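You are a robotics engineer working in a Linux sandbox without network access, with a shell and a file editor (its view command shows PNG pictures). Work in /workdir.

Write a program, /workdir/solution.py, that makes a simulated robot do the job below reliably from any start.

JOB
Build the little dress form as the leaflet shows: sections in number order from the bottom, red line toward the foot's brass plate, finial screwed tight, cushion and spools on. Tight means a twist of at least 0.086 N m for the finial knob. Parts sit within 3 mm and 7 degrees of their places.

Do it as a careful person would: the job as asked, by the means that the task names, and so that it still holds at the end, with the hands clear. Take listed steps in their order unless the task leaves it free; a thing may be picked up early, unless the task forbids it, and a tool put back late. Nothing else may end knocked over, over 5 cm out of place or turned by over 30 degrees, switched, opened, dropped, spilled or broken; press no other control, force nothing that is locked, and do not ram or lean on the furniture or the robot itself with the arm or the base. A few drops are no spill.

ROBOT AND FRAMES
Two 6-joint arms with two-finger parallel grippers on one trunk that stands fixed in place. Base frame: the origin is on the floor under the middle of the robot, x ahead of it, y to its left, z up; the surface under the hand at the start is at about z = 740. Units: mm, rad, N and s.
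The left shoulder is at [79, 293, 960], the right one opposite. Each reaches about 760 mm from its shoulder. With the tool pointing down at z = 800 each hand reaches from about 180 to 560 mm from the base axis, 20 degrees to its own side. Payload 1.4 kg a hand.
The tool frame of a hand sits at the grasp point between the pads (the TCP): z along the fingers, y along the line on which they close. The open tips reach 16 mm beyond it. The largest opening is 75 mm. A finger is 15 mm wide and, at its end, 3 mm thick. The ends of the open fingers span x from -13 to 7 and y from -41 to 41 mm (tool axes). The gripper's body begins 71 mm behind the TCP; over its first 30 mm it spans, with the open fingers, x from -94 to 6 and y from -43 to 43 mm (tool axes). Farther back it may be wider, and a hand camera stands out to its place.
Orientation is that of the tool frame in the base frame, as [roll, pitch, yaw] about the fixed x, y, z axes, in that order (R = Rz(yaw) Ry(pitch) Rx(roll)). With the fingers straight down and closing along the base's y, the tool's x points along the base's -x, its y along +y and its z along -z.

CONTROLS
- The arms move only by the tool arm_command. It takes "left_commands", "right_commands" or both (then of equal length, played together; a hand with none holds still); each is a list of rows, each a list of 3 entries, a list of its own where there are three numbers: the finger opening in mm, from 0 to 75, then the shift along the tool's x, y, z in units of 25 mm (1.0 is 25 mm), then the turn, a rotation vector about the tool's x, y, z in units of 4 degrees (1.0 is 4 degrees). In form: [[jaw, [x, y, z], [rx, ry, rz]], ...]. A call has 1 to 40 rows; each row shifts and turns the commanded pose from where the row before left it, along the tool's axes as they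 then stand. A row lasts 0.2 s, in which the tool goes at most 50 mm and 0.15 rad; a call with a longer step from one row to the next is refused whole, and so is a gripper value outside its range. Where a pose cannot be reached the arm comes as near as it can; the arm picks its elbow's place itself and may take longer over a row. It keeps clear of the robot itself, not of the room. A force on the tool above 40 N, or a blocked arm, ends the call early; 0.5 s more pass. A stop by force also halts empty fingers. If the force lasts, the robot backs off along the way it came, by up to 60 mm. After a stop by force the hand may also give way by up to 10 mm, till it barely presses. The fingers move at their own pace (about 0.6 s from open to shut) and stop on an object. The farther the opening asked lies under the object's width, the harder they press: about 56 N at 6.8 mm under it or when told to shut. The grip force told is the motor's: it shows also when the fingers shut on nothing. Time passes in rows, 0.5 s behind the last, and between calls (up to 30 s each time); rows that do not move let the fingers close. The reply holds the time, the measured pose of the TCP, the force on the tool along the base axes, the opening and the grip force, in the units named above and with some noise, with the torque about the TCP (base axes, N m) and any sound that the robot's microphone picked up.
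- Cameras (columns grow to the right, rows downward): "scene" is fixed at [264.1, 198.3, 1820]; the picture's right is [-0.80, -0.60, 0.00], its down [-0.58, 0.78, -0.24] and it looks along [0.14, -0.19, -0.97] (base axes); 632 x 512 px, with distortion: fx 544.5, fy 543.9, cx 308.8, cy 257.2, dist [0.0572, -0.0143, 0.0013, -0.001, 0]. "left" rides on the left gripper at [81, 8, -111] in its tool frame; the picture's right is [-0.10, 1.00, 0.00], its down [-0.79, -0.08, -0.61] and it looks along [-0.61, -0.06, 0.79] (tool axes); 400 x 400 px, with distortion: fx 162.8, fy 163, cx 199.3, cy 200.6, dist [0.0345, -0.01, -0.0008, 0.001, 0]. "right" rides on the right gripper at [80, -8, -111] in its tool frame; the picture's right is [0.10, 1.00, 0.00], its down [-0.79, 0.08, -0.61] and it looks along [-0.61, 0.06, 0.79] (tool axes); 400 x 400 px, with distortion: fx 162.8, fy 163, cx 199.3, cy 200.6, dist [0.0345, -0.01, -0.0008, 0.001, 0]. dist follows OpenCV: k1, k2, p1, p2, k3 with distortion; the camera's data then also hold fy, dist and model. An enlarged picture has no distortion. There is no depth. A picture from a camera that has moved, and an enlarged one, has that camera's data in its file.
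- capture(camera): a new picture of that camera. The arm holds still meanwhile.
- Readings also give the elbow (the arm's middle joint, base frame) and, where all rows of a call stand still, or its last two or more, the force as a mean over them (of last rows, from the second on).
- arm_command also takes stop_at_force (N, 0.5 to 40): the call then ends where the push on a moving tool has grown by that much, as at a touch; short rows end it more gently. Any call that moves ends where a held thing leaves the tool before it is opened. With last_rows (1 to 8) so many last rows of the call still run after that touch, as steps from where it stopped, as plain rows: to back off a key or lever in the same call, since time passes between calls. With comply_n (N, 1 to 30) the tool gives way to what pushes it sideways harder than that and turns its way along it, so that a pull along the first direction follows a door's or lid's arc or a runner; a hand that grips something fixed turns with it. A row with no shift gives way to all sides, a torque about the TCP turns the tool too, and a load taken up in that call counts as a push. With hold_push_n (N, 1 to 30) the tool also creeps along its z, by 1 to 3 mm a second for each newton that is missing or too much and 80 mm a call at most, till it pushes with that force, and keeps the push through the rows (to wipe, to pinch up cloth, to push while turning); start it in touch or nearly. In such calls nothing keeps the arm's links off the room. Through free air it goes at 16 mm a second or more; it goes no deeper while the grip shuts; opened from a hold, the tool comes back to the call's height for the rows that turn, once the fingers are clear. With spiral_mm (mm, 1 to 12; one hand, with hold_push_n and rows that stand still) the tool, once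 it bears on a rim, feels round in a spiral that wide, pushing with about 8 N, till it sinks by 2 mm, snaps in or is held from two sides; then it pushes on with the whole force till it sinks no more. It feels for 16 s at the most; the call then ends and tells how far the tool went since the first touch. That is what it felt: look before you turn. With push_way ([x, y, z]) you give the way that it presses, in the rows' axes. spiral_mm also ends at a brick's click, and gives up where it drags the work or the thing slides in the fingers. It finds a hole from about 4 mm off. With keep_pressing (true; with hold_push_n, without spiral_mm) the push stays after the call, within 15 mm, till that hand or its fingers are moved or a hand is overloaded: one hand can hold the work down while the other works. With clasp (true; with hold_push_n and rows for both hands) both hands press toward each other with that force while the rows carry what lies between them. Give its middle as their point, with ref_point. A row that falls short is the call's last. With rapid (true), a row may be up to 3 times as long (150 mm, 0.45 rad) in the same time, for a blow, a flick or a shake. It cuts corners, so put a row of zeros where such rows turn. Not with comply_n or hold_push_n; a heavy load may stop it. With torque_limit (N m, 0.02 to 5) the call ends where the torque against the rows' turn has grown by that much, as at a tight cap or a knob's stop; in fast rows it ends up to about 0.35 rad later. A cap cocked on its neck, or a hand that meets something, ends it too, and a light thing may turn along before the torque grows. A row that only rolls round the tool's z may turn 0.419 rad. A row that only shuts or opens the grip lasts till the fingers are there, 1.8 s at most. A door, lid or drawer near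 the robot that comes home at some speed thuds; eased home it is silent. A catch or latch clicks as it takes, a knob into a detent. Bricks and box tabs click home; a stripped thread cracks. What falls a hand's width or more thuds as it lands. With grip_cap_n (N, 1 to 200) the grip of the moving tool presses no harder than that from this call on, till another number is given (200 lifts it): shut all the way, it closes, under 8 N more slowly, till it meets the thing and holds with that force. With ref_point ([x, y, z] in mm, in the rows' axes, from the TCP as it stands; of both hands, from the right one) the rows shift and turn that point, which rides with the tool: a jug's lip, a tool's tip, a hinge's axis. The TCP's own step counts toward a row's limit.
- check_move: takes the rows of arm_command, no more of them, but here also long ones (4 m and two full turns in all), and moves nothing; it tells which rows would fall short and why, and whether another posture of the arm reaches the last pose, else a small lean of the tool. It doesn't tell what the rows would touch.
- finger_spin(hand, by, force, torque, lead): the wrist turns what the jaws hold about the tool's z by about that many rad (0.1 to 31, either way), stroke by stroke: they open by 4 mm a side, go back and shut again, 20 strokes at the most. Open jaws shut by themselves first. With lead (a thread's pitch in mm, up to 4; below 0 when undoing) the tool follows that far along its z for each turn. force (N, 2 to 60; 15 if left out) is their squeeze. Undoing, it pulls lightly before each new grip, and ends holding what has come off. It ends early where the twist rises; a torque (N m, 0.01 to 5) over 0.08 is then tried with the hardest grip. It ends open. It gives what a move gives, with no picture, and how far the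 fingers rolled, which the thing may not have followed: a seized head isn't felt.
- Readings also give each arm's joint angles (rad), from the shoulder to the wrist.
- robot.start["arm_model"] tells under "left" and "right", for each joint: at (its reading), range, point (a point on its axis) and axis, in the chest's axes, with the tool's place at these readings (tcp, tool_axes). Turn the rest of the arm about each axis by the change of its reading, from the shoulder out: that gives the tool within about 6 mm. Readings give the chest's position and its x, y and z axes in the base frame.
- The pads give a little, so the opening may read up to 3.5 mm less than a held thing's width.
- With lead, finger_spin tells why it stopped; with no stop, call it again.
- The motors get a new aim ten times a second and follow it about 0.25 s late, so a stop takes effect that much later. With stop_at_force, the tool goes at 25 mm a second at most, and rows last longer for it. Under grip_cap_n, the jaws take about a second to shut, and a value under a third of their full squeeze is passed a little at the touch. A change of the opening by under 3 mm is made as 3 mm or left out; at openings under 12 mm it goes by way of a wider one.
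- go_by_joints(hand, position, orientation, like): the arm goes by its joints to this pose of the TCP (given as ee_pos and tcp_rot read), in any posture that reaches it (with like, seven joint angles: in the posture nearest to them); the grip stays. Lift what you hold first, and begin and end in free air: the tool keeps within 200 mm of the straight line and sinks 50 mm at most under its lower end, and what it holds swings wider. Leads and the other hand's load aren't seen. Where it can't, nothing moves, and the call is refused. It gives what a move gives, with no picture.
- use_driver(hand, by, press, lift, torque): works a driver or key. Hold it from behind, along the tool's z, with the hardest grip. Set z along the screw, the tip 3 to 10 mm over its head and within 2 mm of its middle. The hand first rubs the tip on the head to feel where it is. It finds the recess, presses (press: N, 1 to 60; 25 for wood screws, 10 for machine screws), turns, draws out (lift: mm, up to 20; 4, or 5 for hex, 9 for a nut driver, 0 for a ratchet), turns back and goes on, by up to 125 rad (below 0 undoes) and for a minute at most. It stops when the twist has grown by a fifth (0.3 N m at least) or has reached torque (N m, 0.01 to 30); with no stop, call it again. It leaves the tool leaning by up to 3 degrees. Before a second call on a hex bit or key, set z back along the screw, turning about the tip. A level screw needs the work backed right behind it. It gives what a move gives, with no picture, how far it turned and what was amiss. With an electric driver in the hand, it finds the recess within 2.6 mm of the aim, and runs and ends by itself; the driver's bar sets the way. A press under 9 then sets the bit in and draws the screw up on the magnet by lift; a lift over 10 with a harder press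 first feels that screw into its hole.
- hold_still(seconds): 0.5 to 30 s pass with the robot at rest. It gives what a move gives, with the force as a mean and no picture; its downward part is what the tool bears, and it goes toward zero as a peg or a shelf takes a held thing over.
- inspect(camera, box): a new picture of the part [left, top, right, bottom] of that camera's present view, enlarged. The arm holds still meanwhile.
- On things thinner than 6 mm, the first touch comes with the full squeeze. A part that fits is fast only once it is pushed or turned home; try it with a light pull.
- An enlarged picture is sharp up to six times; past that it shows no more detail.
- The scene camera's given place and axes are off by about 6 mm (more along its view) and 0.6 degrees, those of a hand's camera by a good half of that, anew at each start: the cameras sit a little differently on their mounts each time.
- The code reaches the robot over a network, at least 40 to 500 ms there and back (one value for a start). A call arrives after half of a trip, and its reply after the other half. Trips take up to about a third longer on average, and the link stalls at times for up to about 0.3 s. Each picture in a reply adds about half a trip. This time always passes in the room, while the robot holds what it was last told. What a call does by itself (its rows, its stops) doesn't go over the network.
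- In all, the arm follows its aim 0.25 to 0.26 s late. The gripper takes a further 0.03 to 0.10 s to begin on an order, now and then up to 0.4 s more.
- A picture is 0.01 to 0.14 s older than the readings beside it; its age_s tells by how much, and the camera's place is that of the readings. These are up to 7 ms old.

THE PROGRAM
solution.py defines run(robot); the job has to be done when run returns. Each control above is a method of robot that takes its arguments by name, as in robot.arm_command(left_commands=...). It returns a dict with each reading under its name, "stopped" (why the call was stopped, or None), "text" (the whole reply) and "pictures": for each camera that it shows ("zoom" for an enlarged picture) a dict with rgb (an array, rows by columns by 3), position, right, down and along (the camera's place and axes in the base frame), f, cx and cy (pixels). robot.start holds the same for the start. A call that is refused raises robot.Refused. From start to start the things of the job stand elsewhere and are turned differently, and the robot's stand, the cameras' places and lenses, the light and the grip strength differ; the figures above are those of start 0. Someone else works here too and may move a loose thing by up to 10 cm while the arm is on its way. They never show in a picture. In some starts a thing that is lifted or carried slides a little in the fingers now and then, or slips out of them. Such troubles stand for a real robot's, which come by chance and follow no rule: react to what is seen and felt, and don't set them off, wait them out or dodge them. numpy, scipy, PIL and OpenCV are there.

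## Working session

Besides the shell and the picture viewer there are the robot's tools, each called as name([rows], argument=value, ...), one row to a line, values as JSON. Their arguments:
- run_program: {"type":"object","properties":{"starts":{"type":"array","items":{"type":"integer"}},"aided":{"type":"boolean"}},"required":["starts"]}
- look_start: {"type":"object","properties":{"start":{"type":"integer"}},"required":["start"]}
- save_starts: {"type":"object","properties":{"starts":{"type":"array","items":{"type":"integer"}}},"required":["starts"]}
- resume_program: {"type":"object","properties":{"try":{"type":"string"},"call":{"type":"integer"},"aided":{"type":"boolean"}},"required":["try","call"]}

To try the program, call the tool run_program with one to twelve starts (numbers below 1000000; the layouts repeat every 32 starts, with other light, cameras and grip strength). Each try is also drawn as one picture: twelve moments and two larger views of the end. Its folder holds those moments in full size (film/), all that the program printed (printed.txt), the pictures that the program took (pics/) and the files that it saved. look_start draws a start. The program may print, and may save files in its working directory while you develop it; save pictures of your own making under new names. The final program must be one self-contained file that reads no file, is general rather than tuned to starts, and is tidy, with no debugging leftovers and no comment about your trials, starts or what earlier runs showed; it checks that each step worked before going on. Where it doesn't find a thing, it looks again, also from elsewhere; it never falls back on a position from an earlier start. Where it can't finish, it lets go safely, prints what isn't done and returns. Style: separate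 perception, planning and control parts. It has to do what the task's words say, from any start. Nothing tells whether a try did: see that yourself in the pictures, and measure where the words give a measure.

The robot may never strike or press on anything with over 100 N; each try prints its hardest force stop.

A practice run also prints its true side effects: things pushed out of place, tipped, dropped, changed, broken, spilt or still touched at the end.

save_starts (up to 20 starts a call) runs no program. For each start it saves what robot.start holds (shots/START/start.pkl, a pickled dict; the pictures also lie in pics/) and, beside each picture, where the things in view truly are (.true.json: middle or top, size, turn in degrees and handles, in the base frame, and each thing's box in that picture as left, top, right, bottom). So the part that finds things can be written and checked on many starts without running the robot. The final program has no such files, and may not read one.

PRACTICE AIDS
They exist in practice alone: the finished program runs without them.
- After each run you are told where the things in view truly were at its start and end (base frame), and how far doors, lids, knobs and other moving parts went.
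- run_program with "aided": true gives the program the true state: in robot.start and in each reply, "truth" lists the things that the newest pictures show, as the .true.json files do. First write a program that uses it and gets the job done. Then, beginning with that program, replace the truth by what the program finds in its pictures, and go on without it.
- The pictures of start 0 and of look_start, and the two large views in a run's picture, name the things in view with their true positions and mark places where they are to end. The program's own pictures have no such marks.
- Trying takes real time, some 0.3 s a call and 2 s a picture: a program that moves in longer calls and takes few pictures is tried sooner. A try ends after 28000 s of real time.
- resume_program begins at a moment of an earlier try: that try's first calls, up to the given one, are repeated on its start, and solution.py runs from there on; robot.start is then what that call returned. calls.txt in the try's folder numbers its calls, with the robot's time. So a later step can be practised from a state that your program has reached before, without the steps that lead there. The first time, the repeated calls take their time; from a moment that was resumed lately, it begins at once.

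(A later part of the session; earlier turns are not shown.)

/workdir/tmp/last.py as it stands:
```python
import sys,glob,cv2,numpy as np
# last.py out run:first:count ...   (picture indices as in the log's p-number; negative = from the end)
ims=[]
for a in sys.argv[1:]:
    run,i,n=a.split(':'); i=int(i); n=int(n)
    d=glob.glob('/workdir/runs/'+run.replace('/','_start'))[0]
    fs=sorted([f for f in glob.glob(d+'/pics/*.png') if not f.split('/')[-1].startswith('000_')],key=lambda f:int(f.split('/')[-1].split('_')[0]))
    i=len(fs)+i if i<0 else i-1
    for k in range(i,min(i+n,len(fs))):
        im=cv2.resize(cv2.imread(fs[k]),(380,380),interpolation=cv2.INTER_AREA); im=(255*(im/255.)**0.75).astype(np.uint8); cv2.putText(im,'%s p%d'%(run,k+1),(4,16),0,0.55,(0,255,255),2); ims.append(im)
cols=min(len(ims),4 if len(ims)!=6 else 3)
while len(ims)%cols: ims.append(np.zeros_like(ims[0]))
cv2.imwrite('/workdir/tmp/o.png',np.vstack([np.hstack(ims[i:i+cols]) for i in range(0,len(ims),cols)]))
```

run_program(starts=[545,551,553,556,559,560,561,564,566,568,570,571], aided=false)

```text
start 545: the program ran to its end; ended at 1755 s after 935 calls; force stops 0; side effects: none; picture: runs/053_start545/film.png
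truly, at the start (base frame, mm): iron foot middle [609.0, -149.0, 763.0], turned -173.0 degrees; pin cushion ring middle [666.0, 395.0, 750.0], turned -152.0 degrees; turned pole middle [309.0, 117.0, 786.0], turned 61.0 degrees; hem board middle [391.0, 45.0, 753.0], turned 49.0 degrees; hem section middle [485.0, -311.0, 754.0], turned -156.0 degrees; hip section middle [384.0, 262.0, 754.0], turned 8.0 degrees; seat section middle [308.0, -133.0, 754.0], turned 125.0 degrees; belly section middle [589.0, 114.0, 754.0], turned -83.0 degrees; waist section middle [305.0, -264.0, 754.0], turned 180.0 degrees; rib section middle [365.0, 391.0, 754.0], turned 29.0 degrees; bust section middle [427.0, -146.0, 754.0], turned -118.0 degrees; shoulder section middle [551.0, 8.0, 763.0], turned -107.0 degrees; neck piece middle [580.0, 242.0, 749.0], turned 171.0 degrees; short thread spool middle [718.0, -345.0, 756.0], turned -53.0 degrees; short thread spool middle [351.0, -348.0, 756.0], turned -46.0 degrees; finial knob middle [397.0, -51.0, 754.0], turned 73.0 degrees
truly, at the end (base frame, mm): iron foot middle [342.0, -3.0, 763.0], turned -90.0 degrees; pin cushion ring middle [342.0, -2.0, 762.0], turned 129.0 degrees; turned pole middle [342.0, -3.0, 800.0], turned 0.0 degrees; hem board middle [343.0, -3.0, 847.0], turned -90.0 degrees; hem section middle [344.0, -3.0, 866.0], turned -90.0 degrees; hip section middle [344.0, -3.0, 887.0], turned -91.0 degrees; seat section middle [344.0, -2.0, 908.0], turned -91.0 degrees; belly section middle [343.0, -2.0, 929.0], turned -91.0 degrees; waist section middle [341.0, -2.0, 950.0], turned -90.0 degrees; rib section middle [338.0, -3.0, 971.0], turned -91.0 degrees; bust section middle [338.0, -3.0, 992.0],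 turned -90.0 degrees; shoulder section middle [342.0, -3.0, 1022.0], turned -90.0 degrees; neck piece middle [343.0, -3.0, 1028.0], turned 53.0 degrees; short thread spool middle [342.0, 58.0, 768.0], turned 11.0 degrees; short thread spool middle [343.0, -66.0, 768.0], turned 28.0 degrees; finial knob middle [343.0, -3.0, 1051.0], turned 119.0 degrees
Setback: the hem board isn't where it was
The dress form is built and its finial is tight.

start 551: the program ran to its end; ended at 1956 s after 1113 calls; force stops 0; side effects: none; picture: runs/053_start551/film.png
truly, at the start (base frame, mm): iron foot middle [658.0, -201.0, 763.0], turned -6.0 degrees; pin cushion ring middle [381.0, 43.0, 750.0], turned -92.0 degrees; turned pole middle [472.0, 154.0, 786.0], turned 101.0 degrees; hem board middle [400.0, -234.0, 753.0], turned 89.0 degrees; hem section middle [505.0, -400.0, 755.0], turned 1.0 degrees; hip section middle [407.0, 301.0, 754.0], turned -43.0 degrees; seat section middle [515.0, -68.0, 754.0], turned 84.0 degrees; belly section middle [641.0, 49.0, 754.0], turned 175.0 degrees; waist section middle [386.0, -355.0, 754.0], turned 120.0 degrees; rib section middle [375.0, 169.0, 754.0], turned -66.0 degrees; bust section middle [494.0, -237.0, 754.0], turned -176.0 degrees; shoulder section middle [696.0, -51.0, 763.0], turned -168.0 degrees; neck piece middle [668.0, -304.0, 749.0], turned 85.0 degrees; short thread spool middle [760.0, -429.0, 756.0], turned 45.0 degrees; short thread spool middle [347.0, -459.0, 756.0], turned -121.0 degrees; finial knob middle [371.0, -32.0, 754.0], turned 7.0 degrees
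truly, at the end (base frame, mm): iron foot middle [368.0, 5.0, 763.0], turned 90.0 degrees; pin cushion ring middle [368.0, 6.0, 762.0], turned -87.0 degrees; turned pole middle [368.0, 5.0, 800.0], turned 90.0 degrees; hem board middle [367.0, 6.0, 847.0], turned 92.0 degrees; hem section middle [367.0, 6.0, 866.0], turned 91.0 degrees; hip section middle [367.0, 6.0, 887.0], turned 90.0 degrees; seat section middle [367.0, 6.0, 908.0], turned 90.0 degrees; belly section middle [369.0, 6.0, 929.0], turned 90.0 degrees; waist section middle [371.0, 6.0, 950.0], turned 90.0 degrees; rib section middle [374.0, 6.0, 971.0], turned 90.0 degrees; bust section middle [373.0, 5.0, 992.0], turned 90.0 degrees; shoulder section middle [369.0, 5.0, 1022.0], turned 90.0 degrees; neck piece middle [368.0, 5.0, 1028.0], turned 165.0 degrees; short thread spool middle [369.0, -57.0, 768.0], turned 42.0 degrees; short thread spool middle [368.0, 68.0, 768.0], turned -46.0 degrees; finial knob middle [368.0, 5.0, 1051.0], turned 66.0 degrees
Setback: stopped in row 6 (right hand): the held thing left the tool; the commanded pose is now the measured one
The dress form is built and its finial is tight.

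start 553: the program ran to its end; ended at 1754 s after 1025 calls; force stops 0; side effects: none; picture: runs/053_start553/film.png
truly, at the start (base frame, mm): iron foot middle [527.0, 38.0, 763.0], turned -175.0 degrees; pin cushion ring middle [625.0, 310.0, 750.0], turned 11.0 degrees; turned pole middle [265.0, 274.0, 786.0], turned 161.0 degrees; hem board middle [335.0, 34.0, 753.0], turned -77.0 degrees; hem section middle [462.0, -272.0, 755.0], turned -91.0 degrees; hip section middle [276.0, 183.0, 754.0], turned 131.0 degrees; seat section middle [291.0, -62.0, 754.0], turned -175.0 degrees; belly section middle [364.0, 420.0, 754.0], turned 68.0 degrees; waist section middle [516.0, -76.0, 755.0], turned -164.0 degrees; rib section middle [446.0, 336.0, 754.0], turned -89.0 degrees; bust section middle [392.0, -144.0, 754.0], turned -91.0 degrees; shoulder section middle [477.0, 187.0, 763.0], turned 120.0 degrees; neck piece middle [270.0, -178.0, 749.0], turned 109.0 degrees; short thread spool middle [311.0, -271.0, 756.0], turned -25.0 degrees; short thread spool middle [592.0, -114.0, 756.0], turned 116.0 degrees; finial knob middle [405.0, -6.0, 754.0], turned -3.0 degrees
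truly, at the end (base frame, mm): iron foot middle [345.0, 0.0, 763.0], turned -91.0 degrees; pin cushion ring middle [345.0, 0.0, 762.0], turned -34.0 degrees; turned pole middle [346.0, 0.0, 800.0], turned -1.0 degrees; hem board middle [347.0, 0.0, 847.0], turned -91.0 degrees; hem section middle [348.0, 0.0, 866.0], turned -91.0 degrees; hip section middle [348.0, 0.0, 887.0], turned -91.0 degrees; seat section middle [348.0, 1.0, 908.0], turned -91.0 degrees; belly section middle [347.0, 1.0, 929.0], turned -91.0 degrees; waist section middle [345.0, 1.0, 950.0], turned -91.0 degrees; rib section middle [341.0, 1.0, 971.0], turned -92.0 degrees; bust section middle [342.0, 1.0, 992.0], turned -92.0 degrees; shoulder section middle [345.0, 0.0, 1022.0], turned -92.0 degrees; neck piece middle [346.0, 0.0, 1028.0], turned 123.0 degrees; short thread spool middle [346.0, 62.0, 768.0], turned -30.0 degrees; short thread spool middle [344.0, -63.0, 768.0], turned 128.0 degrees; finial knob middle [346.0, 0.0, 1051.0], turned 22.0 degrees
Setback: stopped in row 11 (left hand): the held thing left the tool; the commanded pose is now the measured one
The dress form is built and its finial is tight.

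start 556: the program ran to its end; ended at 1885 s after 986 calls; force stops 0; side effects: none; picture: runs/053_start556/film.png
truly, at the start (base frame, mm): iron foot middle [514.0, 27.0, 763.0], turned -85.0 degrees; pin cushion ring middle [637.0, 79.0, 750.0], turned -147.0 degrees; turned pole middle [476.0, 372.0, 786.0], turned 65.0 degrees; hem board middle [373.0, -241.0, 753.0], turned 131.0 degrees; hem section middle [434.0, -430.0, 754.0], turned 163.0 degrees; hip section middle [330.0, 60.0, 754.0], turned 35.0 degrees; seat section middle [320.0, -389.0, 755.0], turned 137.0 degrees; belly section middle [674.0, 314.0, 754.0], turned -103.0 degrees; waist section middle [601.0, -185.0, 754.0], turned -53.0 degrees; rib section middle [393.0, 375.0, 754.0], turned -10.0 degrees; bust section middle [332.0, -118.0, 754.0], turned 14.0 degrees; shoulder section middle [381.0, 184.0, 763.0], turned 4.0 degrees; neck piece middle [615.0, -396.0, 749.0], turned 171.0 degrees; short thread spool middle [626.0, -268.0, 756.0], turned 101.0 degrees; short thread spool middle [458.0, -260.0, 756.0], turned -142.0 degrees; finial knob middle [655.0, 1.0, 754.0], turned 43.0 degrees
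truly, at the end (base frame, mm): iron foot middle [351.0, -5.0, 763.0], turned -91.0 degrees; pin cushion ring middle [352.0, -4.0, 762.0], turned 131.0 degrees; turned pole middle [351.0, -5.0, 800.0], turned 89.0 degrees; hem board middle [352.0, -5.0, 847.0], turned -89.0 degrees; hem section middle [353.0, -5.0, 866.0], turned -89.0 degrees; hip section middle [354.0, -5.0, 887.0], turned -90.0 degrees; seat section middle [353.0, -6.0, 908.0], turned -90.0 degrees; belly section middle [351.0, -6.0, 929.0], turned -90.0 degrees; waist section middle [350.0, -5.0, 950.0], turned -90.0 degrees; rib section middle [346.0, -5.0, 971.0], turned -91.0 degrees; bust section middle [346.0, -5.0, 992.0], turned -90.0 degrees; shoulder section middle [350.0, -5.0, 1022.0], turned -90.0 degrees; neck piece middle [351.0, -4.0, 1028.0], turned -81.0 degrees; short thread spool middle [352.0, 57.0, 768.0], turned 142.0 degrees; short thread spool middle [350.0, -67.0, 768.0], turned -96.0 degrees; finial knob middle [351.0, -5.0, 1051.0], turned 25.0 degrees
The dress form is built and its finial is tight.

start 559: the program ran to its end; ended at 1668 s after 961 calls; force stops 0; side effects: none; picture: runs/053_start559/film.png
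truly, at the start (base frame, mm): iron foot middle [531.0, -8.0, 763.0], turned 169.0 degrees; pin cushion ring middle [519.0, 282.0, 750.0], turned -47.0 degrees; turned pole middle [496.0, -118.0, 786.0], turned -129.0 degrees; hem board middle [352.0, -89.0, 753.0], turned -67.0 degrees; hem section middle [407.0, -309.0, 754.0], turned -142.0 degrees; hip section middle [279.0, 38.0, 754.0], turned 41.0 degrees; seat section middle [413.0, -501.0, 755.0], turned -33.0 degrees; belly section middle [462.0, 170.0, 754.0], turned 28.0 degrees; waist section middle [302.0, -313.0, 754.0], turned -175.0 degrees; rib section middle [381.0, 294.0, 754.0], turned 124.0 degrees; bust section middle [487.0, -199.0, 754.0], turned -161.0 degrees; shoulder section middle [613.0, -147.0, 763.0], turned 4.0 degrees; neck piece middle [662.0, -234.0, 749.0], turned -97.0 degrees; short thread spool middle [352.0, -210.0, 756.0], turned 73.0 degrees; short thread spool middle [611.0, -376.0, 756.0], turned 33.0 degrees; finial knob middle [601.0, -580.0, 754.0], turned 39.0 degrees
truly, at the end (base frame, mm): iron foot middle [349.0, 11.0, 763.0], turned -90.0 degrees; pin cushion ring middle [349.0, 12.0, 762.0], turned -119.0 degrees; turned pole middle [349.0, 11.0, 800.0], turned -90.0 degrees; hem board middle [351.0, 12.0, 847.0], turned -91.0 degrees; hem section middle [351.0, 12.0, 866.0], turned -91.0 degrees; hip section middle [351.0, 12.0, 887.0], turned -91.0 degrees; seat section middle [351.0, 12.0, 908.0], turned -91.0 degrees; belly section middle [350.0, 12.0, 929.0], turned -91.0 degrees; waist section middle [348.0, 12.0, 950.0], turned -90.0 degrees; rib section middle [345.0, 12.0, 971.0], turned -90.0 degrees; bust section middle [345.0, 12.0, 992.0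], turned -89.0 degrees; shoulder section middle [349.0, 12.0, 1022.0], turned -89.0 degrees; neck piece middle [349.0, 11.0, 1028.0], turned -28.0 degrees; short thread spool middle [349.0, 73.0, 768.0], turned 124.0 degrees; short thread spool middle [350.0, -50.0, 768.0], turned 90.0 degrees; finial knob middle [350.0, 12.0, 1051.0], turned 139.0 degrees
The dress form is built and its finial is tight.

start 560: the program ran to its end; ended at 2087 s after 1089 calls; force stops 0; side effects: none; picture: runs/053_start560/film.png
truly, at the start (base frame, mm): iron foot middle [488.0, 75.0, 763.0], turned 92.0 degrees; pin cushion ring middle [685.0, -2.0, 750.0], turned -1.0 degrees; turned pole middle [388.0, 165.0, 786.0], turned 105.0 degrees; hem board middle [477.0, -228.0, 753.0], turned -167.0 degrees; hem section middle [466.0, -405.0, 754.0], turned 128.0 degrees; hip section middle [420.0, -91.0, 754.0], turned 81.0 degrees; seat section middle [364.0, -236.0, 754.0], turned -73.0 degrees; belly section middle [708.0, 115.0, 754.0], turned 18.0 degrees; waist section middle [320.0, -343.0, 754.0], turned 146.0 degrees; rib section middle [632.0, 310.0, 754.0], turned 94.0 degrees; bust section middle [604.0, -220.0, 754.0], turned 65.0 degrees; shoulder section middle [596.0, 104.0, 763.0], turned -88.0 degrees; neck piece middle [581.0, -422.0, 749.0], turned -10.0 degrees; short thread spool middle [645.0, -306.0, 756.0], turned -23.0 degrees; short thread spool middle [521.0, -511.0, 756.0], turned -36.0 degrees; finial knob middle [561.0, -307.0, 754.0], turned -58.0 degrees
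truly, at the end (base frame, mm): iron foot middle [386.0, -19.0, 763.0], turned -88.0 degrees; pin cushion ring middle [387.0, -18.0, 762.0], turned -52.0 degrees; turned pole middle [387.0, -18.0, 800.0], turned 3.0 degrees; hem board middle [388.0, -18.0, 847.0], turned -87.0 degrees; hem section middle [389.0, -18.0, 866.0], turned -86.0 degrees; hip section middle [389.0, -18.0, 887.0], turned -86.0 degrees; seat section middle [389.0, -17.0, 908.0], turned -87.0 degrees; belly section middle [388.0, -17.0, 929.0], turned -87.0 degrees; waist section middle [386.0, -17.0, 950.0], turned -87.0 degrees; rib section middle [383.0, -17.0, 971.0], turned -88.0 degrees; bust section middle [383.0, -18.0, 992.0], turned -88.0 degrees; shoulder section middle [386.0, -18.0, 1022.0], turned -87.0 degrees; neck piece middle [387.0, -18.0, 1028.0], turned 61.0 degrees; short thread spool middle [385.0, 43.0, 768.0], turned 32.0 degrees; finial knob middle [387.0, -18.0, 1051.0], turned 4.0 degrees; pearl middle [438.0, 447.0, 750.0], turned -90.0 degrees
Setback: the cushion doesn't sit right
The dress form is built and its finial is tight.

start 561: the program ran to its end; ended at 2104 s after 1062 calls; force stops 0; side effects: none; picture: runs/053_start561/film.png
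truly, at the start (base frame, mm): iron foot middle [465.0, 196.0, 763.0], turned -100.0 degrees; pin cushion ring middle [424.0, 378.0, 750.0], turned 77.0 degrees; turned pole middle [354.0, 187.0, 786.0], turned -118.0 degrees; hem board middle [263.0, 529.0, 753.0], turned 119.0 degrees; hem section middle [609.0, 59.0, 754.0], turned -107.0 degrees; hip section middle [279.0, 370.0, 754.0], turned 125.0 degrees; seat section middle [378.0, -49.0, 754.0], turned 19.0 degrees; belly section middle [591.0, 369.0, 754.0], turned 143.0 degrees; waist section middle [361.0, -164.0, 754.0], turned 90.0 degrees; rib section middle [412.0, 483.0, 754.0], turned -44.0 degrees; bust section middle [645.0, -104.0, 754.0], turned -27.0 degrees; shoulder section middle [265.0, 185.0, 763.0], turned -88.0 degrees; neck piece middle [605.0, 187.0, 749.0], turned -8.0 degrees; short thread spool middle [462.0, 63.0, 756.0], turned -108.0 degrees; short thread spool middle [641.0, -271.0, 756.0], turned -54.0 degrees; finial knob middle [274.0, -112.0, 754.0], turned -25.0 degrees
truly, at the end (base frame, mm): iron foot middle [349.0, 9.0, 763.0], turned -89.0 degrees; pin cushion ring middle [348.0, 10.0, 762.0], turned -30.0 degrees; turned pole middle [349.0, 9.0, 800.0], turned -179.0 degrees; hem board middle [350.0, 9.0, 847.0], turned -87.0 degrees; hem section middle [351.0, 8.0, 866.0], turned -87.0 degrees; hip section middle [351.0, 8.0, 887.0], turned -87.0 degrees; seat section middle [351.0, 8.0, 908.0], turned -87.0 degrees; belly section middle [349.0, 8.0, 929.0], turned -88.0 degrees; waist section middle [348.0, 7.0, 950.0], turned -88.0 degrees; rib section middle [344.0, 8.0, 971.0], turned -89.0 degrees; bust section middle [344.0, 8.0, 992.0], turned -89.0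 degrees; shoulder section middle [348.0, 8.0, 1022.0], turned -89.0 degrees; neck piece middle [349.0, 8.0, 1028.0], turned -66.0 degrees; short thread spool middle [347.0, 71.0, 768.0], turned -116.0 degrees; short thread spool middle [350.0, -53.0, 768.0], turned 3.0 degrees; finial knob middle [349.0, 8.0, 1051.0], turned 20.0 degrees
Setback: the section 5 isn't where it was
Setback: stopped in row 6 (right hand): the held thing left the tool; the commanded pose is now the measured one
Setback: stopped in row 9 (left hand): the held thing left the tool; the commanded pose is now the measured one
The dress form is built and its finial is tight.

start 564: the program ran to its end; ended at 1690 s after 973 calls; force stops 0; side effects: none; picture: runs/053_start564/film.png
truly, at the start (base frame, mm): iron foot middle [474.0, 42.0, 763.0], turned -92.0 degrees; pin cushion ring middle [650.0, 193.0, 750.0], turned -75.0 degrees; turned pole middle [429.0, 261.0, 786.0], turned 98.0 degrees; hem board middle [320.0, -41.0, 753.0], turned -8.0 degrees; hem section middle [561.0, -226.0, 755.0], turned -61.0 degrees; hip section middle [337.0, 161.0, 754.0], turned -68.0 degrees; seat section middle [301.0, -236.0, 754.0], turned 96.0 degrees; belly section middle [692.0, 336.0, 754.0], turned -74.0 degrees; waist section middle [600.0, -354.0, 754.0], turned 159.0 degrees; rib section middle [378.0, 393.0, 754.0], turned -161.0 degrees; bust section middle [537.0, 182.0, 754.0], turned -174.0 degrees; shoulder section middle [288.0, 300.0, 763.0], turned -92.0 degrees; neck piece middle [572.0, -30.0, 749.0], turned -97.0 degrees; short thread spool middle [613.0, 37.0, 756.0], turned -65.0 degrees; short thread spool middle [648.0, -76.0, 756.0],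 turned 109.0 degrees; finial knob middle [588.0, 108.0, 754.0], turned -155.0 degrees
truly, at the end (base frame, mm): iron foot middle [347.0, 1.0, 763.0], turned -91.0 degrees; pin cushion ring middle [347.0, 2.0, 762.0], turned -146.0 degrees; turned pole middle [347.0, 1.0, 800.0], turned 0.0 degrees; hem board middle [348.0, 1.0, 847.0], turned -88.0 degrees; hem section middle [349.0, 1.0, 866.0], turned -88.0 degrees; hip section middle [349.0, 1.0, 887.0], turned -88.0 degrees; seat section middle [348.0, 0.0, 908.0], turned -89.0 degrees; belly section middle [347.0, 0.0, 929.0], turned -89.0 degrees; waist section middle [345.0, 0.0, 950.0], turned -90.0 degrees; rib section middle [341.0, 0.0, 971.0], turned -91.0 degrees; bust section middle [342.0, 1.0, 992.0], turned -91.0 degrees; shoulder section middle [345.0, 1.0, 1022.0], turned -91.0 degrees; neck piece middle [346.0, 1.0, 1028.0], turned -83.0 degrees; short thread spool middle [348.0, 63.0, 768.0], turned -79.0 degrees; short thread spool middle [347.0, -61.0, 768.0], turned 173.0 degrees; finial knob middle [346.0, 1.0, 1051.0], turned -162.0 degrees
Setback: the blue spool isn't where it was
The dress form is built and its finial is tight.

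start 566: the program ran to its end; ended at 1762 s after 997 calls; force stops 0; side effects: none; picture: runs/053_start566/film.png
truly, at the start (base frame, mm): iron foot middle [457.0, -83.0, 763.0], turned -88.0 degrees; pin cushion ring middle [604.0, 30.0, 750.0], turned 162.0 degrees; turned pole middle [495.0, 143.0, 786.0], turned 51.0 degrees; hem board middle [327.0, -112.0, 753.0], turned 40.0 degrees; hem section middle [485.0, -421.0, 754.0], turned -77.0 degrees; hip section middle [298.0, 100.0, 754.0], turned 45.0 degrees; seat section middle [586.0, -184.0, 754.0], turned 116.0 degrees; belly section middle [485.0, 319.0, 754.0], turned -4.0 degrees; waist section middle [456.0, -313.0, 754.0], turned 147.0 degrees; rib section middle [310.0, 256.0, 754.0], turned -57.0 degrees; bust section middle [340.0, -233.0, 754.0], turned 166.0 degrees; shoulder section middle [421.0, 107.0, 763.0], turned -94.0 degrees; neck piece middle [619.0, -280.0, 749.0], turned 70.0 degrees; short thread spool middle [624.0, -346.0, 756.0], turned -67.0 degrees; short thread spool middle [677.0, -442.0, 756.0], turned -153.0 degrees; finial knob middle [331.0, -308.0, 754.0], turned 171.0 degrees
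truly, at the end (base frame, mm): iron foot middle [352.0, 8.0, 763.0], turned -89.0 degrees; pin cushion ring middle [352.0, 10.0, 762.0], turned 102.0 degrees; turned pole middle [352.0, 8.0, 800.0], turned 1.0 degrees; hem board middle [353.0, 8.0, 847.0], turned -90.0 degrees; hem section middle [354.0, 8.0, 866.0], turned -90.0 degrees; hip section middle [355.0, 7.0, 887.0], turned -91.0 degrees; seat section middle [354.0, 7.0, 908.0], turned -90.0 degrees; belly section middle [352.0, 7.0, 929.0], turned -90.0 degrees; waist section middle [351.0, 7.0, 950.0], turned -89.0 degrees; rib section middle [347.0, 7.0, 971.0], turned -89.0 degrees; bust section middle [347.0, 8.0, 992.0], turned -89.0 degrees; shoulder section middle [350.0, 8.0, 1022.0], turned -89.0 degrees; neck piece middle [351.0, 8.0, 1028.0], turned 141.0 degrees; short thread spool middle [351.0, 70.0, 768.0], turned -28.0 degrees; short thread spool middle [353.0, -54.0, 768.0], turned -109.0 degrees; finial knob middle [351.0, 8.0, 1051.0], turned -144.0 degrees
Setback: the section 3 isn't between the fingers
The dress form is built and its finial is tight.

start 568: the program ran to its end; ended at 1905 s after 1022 calls; force stops 0; side effects: none; picture: runs/053_start568/film.png
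truly, at the start (base frame, mm): iron foot middle [466.0, 18.0, 763.0], turned -107.0 degrees; pin cushion ring middle [634.0, 24.0, 750.0], turned -152.0 degrees; turned pole middle [323.0, 117.0, 786.0], turned 41.0 degrees; hem board middle [321.0, 212.0, 753.0], turned 132.0 degrees; hem section middle [445.0, -254.0, 754.0], turned 85.0 degrees; hip section middle [633.0, 158.0, 754.0], turned 49.0 degrees; seat section middle [318.0, -196.0, 754.0], turned -60.0 degrees; belly section middle [489.0, 351.0, 754.0], turned -173.0 degrees; waist section middle [424.0, -367.0, 755.0], turned 19.0 degrees; rib section middle [334.0, 401.0, 754.0], turned -176.0 degrees; bust section middle [610.0, -96.0, 754.0], turned 127.0 degrees; shoulder section middle [503.0, 204.0, 763.0], turned -52.0 degrees; neck piece middle [664.0, -259.0, 749.0], turned 119.0 degrees; short thread spool middle [608.0, -199.0, 756.0], turned -36.0 degrees; short thread spool middle [508.0, -384.0, 756.0], turned -167.0 degrees; finial knob middle [555.0, -259.0, 754.0], turned -126.0 degrees
truly, at the end (base frame, mm): iron foot middle [349.0, -3.0, 763.0], turned -91.0 degrees; pin cushion ring middle [350.0, -2.0, 762.0], turned 153.0 degrees; turned pole middle [350.0, -3.0, 800.0], turned -1.0 degrees; hem board middle [351.0, -3.0, 847.0], turned -90.0 degrees; hem section middle [352.0, -3.0, 866.0], turned -90.0 degrees; hip section middle [352.0, -2.0, 887.0], turned -91.0 degrees; seat section middle [352.0, -2.0, 908.0], turned -91.0 degrees; belly section middle [350.0, -2.0, 929.0], turned -91.0 degrees; waist section middle [349.0, -2.0, 950.0], turned -91.0 degrees; rib section middle [345.0, -2.0, 971.0], turned -91.0 degrees; bust section middle [345.0, -2.0, 992.0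], turned -91.0 degrees; shoulder section middle [349.0, -3.0, 1022.0], turned -91.0 degrees; neck piece middle [350.0, -3.0, 1028.0], turned 178.0 degrees; short thread spool middle [350.0, 58.0, 768.0], turned -8.0 degrees; short thread spool middle [349.0, -66.0, 768.0], turned -115.0 degrees; finial knob middle [350.0, -3.0, 1051.0], turned -67.0 degrees
Setback: the section 6 isn't where it was
The dress form is built and its finial is tight.

start 570: the program ran to its end; ended at 2166 s after 1023 calls; force stops 0; side effects: none; picture: runs/053_start570/film.png
truly, at the start (base frame, mm): iron foot middle [557.0, -107.0, 763.0], turned -96.0 degrees; pin cushion ring middle [674.0, 44.0, 750.0], turned 167.0 degrees; turned pole middle [743.0, 70.0, 786.0], turned -180.0 degrees; hem board middle [389.0, -125.0, 753.0], turned 6.0 degrees; hem section middle [546.0, -273.0, 754.0], turned 135.0 degrees; hip section middle [423.0, -12.0, 754.0], turned -101.0 degrees; seat section middle [395.0, -219.0, 754.0], turned -178.0 degrees; belly section middle [493.0, 205.0, 754.0], turned -3.0 degrees; waist section middle [579.0, -537.0, 754.0], turned 97.0 degrees; rib section middle [355.0, 214.0, 754.0], turned 43.0 degrees; bust section middle [688.0, -204.0, 754.0], turned 69.0 degrees; shoulder section middle [523.0, 72.0, 763.0], turned 121.0 degrees; neck piece middle [505.0, -460.0, 749.0], turned -29.0 degrees; short thread spool middle [565.0, -361.0, 756.0], turned 16.0 degrees; short thread spool middle [340.0, -427.0, 756.0], turned -178.0 degrees; finial knob middle [397.0, -424.0, 754.0], turned 49.0 degrees
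truly, at the end (base frame, mm): iron foot middle [378.0, -1.0, 763.0], turned -90.0 degrees; pin cushion ring middle [379.0, 0.0, 762.0], turned 106.0 degrees; turned pole middle [378.0, -1.0, 800.0], turned 90.0 degrees; hem board middle [379.0, -1.0, 847.0], turned -91.0 degrees; hem section middle [380.0, -1.0, 866.0], turned -91.0 degrees; hip section middle [381.0, 0.0, 887.0], turned -91.0 degrees; seat section middle [381.0, 0.0, 908.0], turned -92.0 degrees; belly section middle [379.0, 0.0, 929.0], turned -92.0 degrees; waist section middle [377.0, 0.0, 950.0], turned -91.0 degrees; rib section middle [374.0, 0.0, 971.0], turned -91.0 degrees; bust section middle [374.0, 0.0, 992.0], turned -90.0 degrees; shoulder section middle [377.0, 0.0, 1022.0], turned -90.0 degrees; neck piece middle [378.0, 0.0, 1028.0], turned 58.0 degrees; short thread spool middle [379.0, 60.0, 768.0], turned 32.0 degrees; short thread spool middle [378.0, -64.0, 768.0], turned -105.0 degrees; finial knob middle [378.0, 0.0, 1051.0], turned 162.0 degrees
The dress form is built and its finial is tight.

start 571: the program ran to its end; ended at 1812 s after 974 calls; force stops 0; side effects: none; picture: runs/053_start571/film.png
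truly, at the start (base frame, mm): iron foot middle [509.0, -124.0, 763.0], turned -95.0 degrees; pin cushion ring middle [346.0, 174.0, 750.0], turned 146.0 degrees; turned pole middle [515.0, 46.0, 786.0], turned -40.0 degrees; hem board middle [360.0, -187.0, 753.0], turned 11.0 degrees; hem section middle [377.0, -477.0, 754.0], turned -157.0 degrees; hip section middle [324.0, -12.0, 754.0], turned -162.0 degrees; seat section middle [577.0, -438.0, 755.0], turned 130.0 degrees; belly section middle [308.0, 314.0, 754.0], turned -85.0 degrees; waist section middle [562.0, -325.0, 754.0], turned -84.0 degrees; rib section middle [452.0, 221.0, 754.0], turned -77.0 degrees; bust section middle [473.0, -284.0, 754.0], turned 72.0 degrees; shoulder section middle [467.0, 115.0, 763.0], turned -167.0 degrees; neck piece middle [596.0, 5.0, 749.0], turned 45.0 degrees; short thread spool middle [691.0, -352.0, 756.0], turned -150.0 degrees; short thread spool middle [516.0, -529.0, 756.0], turned -104.0 degrees; finial knob middle [352.0, -342.0, 754.0], turned 72.0 degrees
truly, at the end (base frame, mm): iron foot middle [340.0, -5.0, 763.0], turned -90.0 degrees; pin cushion ring middle [340.0, -4.0, 762.0], turned 97.0 degrees; turned pole middle [340.0, -5.0, 800.0], turned -90.0 degrees; hem board middle [342.0, -4.0, 847.0], turned -89.0 degrees; hem section middle [343.0, -4.0, 866.0], turned -88.0 degrees; hip section middle [343.0, -4.0, 887.0], turned -89.0 degrees; seat section middle [343.0, -4.0, 908.0], turned -89.0 degrees; belly section middle [341.0, -3.0, 929.0], turned -89.0 degrees; waist section middle [339.0, -3.0, 950.0], turned -89.0 degrees; rib section middle [336.0, -3.0, 971.0], turned -90.0 degrees; bust section middle [335.0, -3.0, 992.0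], turned -90.0 degrees; shoulder section middle [339.0, -4.0, 1022.0], turned -90.0 degrees; neck piece middle [340.0, -4.0, 1028.0], turned -25.0 degrees; short thread spool middle [341.0, 57.0, 768.0], turned -125.0 degrees; short thread spool middle [340.0, -68.0, 768.0], turned -31.0 degrees; finial knob middle [340.0, -4.0, 1051.0], turned -170.0 degrees
Setback: a pose is out of reach
Setback: stopped in row 7 (right hand): the held thing left the tool; the commanded pose is now the measured one
The dress form is built and its finial is tight.
```

```bash
cd /workdir && python3 tmp/last.py 053/560:-2:2 053/561:-2:2; cmp solution.py tmp/final_053.py && cmp solution.py runs/053_start560/solution.py && echo same; grep -n "^import\|^from\|print(" solution.py; grep -n -i "truth\|pickle\|/workdir\|debug\|trial" solution.py; sed -n 1,14p solution.py; grep -n "    def tighten" -A17 solution.py; grep -n "^TIGHT\|TIGHT" solution.py | head -5
```

```text
same
6:import collections
7:import copy
8:import functools
9:import itertools
10:import math
12:import cv2
13:import numpy as np
14:from scipy import ndimage
15:from scipy.sparse.csgraph import dijkstra
16:from scipy.spatial import cKDTree
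17:from scipy.spatial.transform import Rotation
2587:            print("Setback:", setback)
2609:        print(f"Not finished: {undone}." if undone else "The dress form is built and its finial is tight.")
1110:                trial = copy.deepcopy(self.belief)
1111:                trial.put(name, T, spread)
1112:                seen, slopes = trial.expect(self.side, name)
1114:                sighting = Sighting(view, SHAPES[name], seen, trial.doubt(slopes), others, on_felt, 5.0)
"""Builds the little dress form with two soft arms and their wrist cameras.

Units are mm, rad and N. A pose is a 4 x 4 matrix; a twist is a shift followed by a rotation vector.
Each part has its origin in the middle of its underside, z up, and its front (red line, plate) at -y.
"""
import collections
import copy
import functools
import itertools
import math

import cv2
import numpy as np
from scipy import ndimage
2413:    def tighten(self):
2414-        """Screws the finial down stroke by stroke, with care in the first strokes and near its seat."""
2415-        strokes, azimuth = self.come_to_finial()
2416-        side, heights, running, tight = strokes.side, [], [], False
2417-        while not tight:
2418-            hand = self.grip_finial(strokes, azimuth, strokes.first)
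2419-            heights.append(self.offset("finial")[2])
2420-            if len(heights) > 10 and heights[-11] - heights[-1] < 0.5:
2421-                raise Setback("the finial doesn't go down")
2422-            step = 0.2 if heights[-1] < 0.45 else 0.45 if len(heights) < 2 or heights[-1] < 0.9 else math.pi
2423-            azimuth, tight = self.stroke(strokes, hand, step, running)
2424-            self.arms[side].open(strokes.grasp.opening)
2425-        self.form_twist(side)
2426-        self.rise(side, 28)
2427-        if self.offset("finial")[2] > 1.5:
2428-            raise Setback("the finial jams above its seat")
2429-
2430-    def straighten(self):
2194:PLAY_TWIST, TIGHT_TWIST, MOST_TWIST = 0.27, 0.5, 0.57
2196:TIGHT_TORQUE = 0.12
2407:            tight = turned > (TIGHT_TWIST if torque - np.median(running or [0.05]) > TIGHT_TORQUE else MOST_TWIST)
```

View /workdir/tmp/o.png

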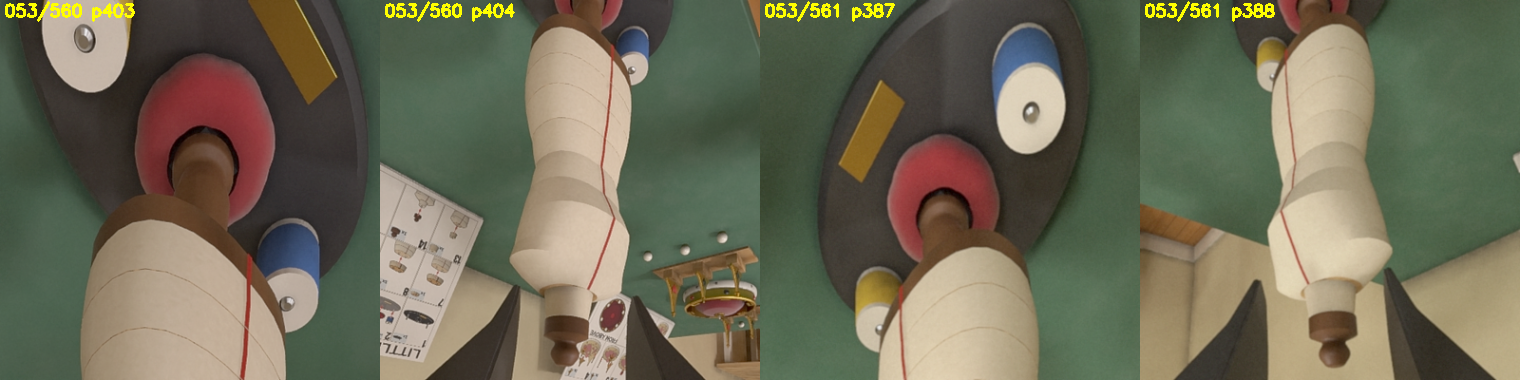

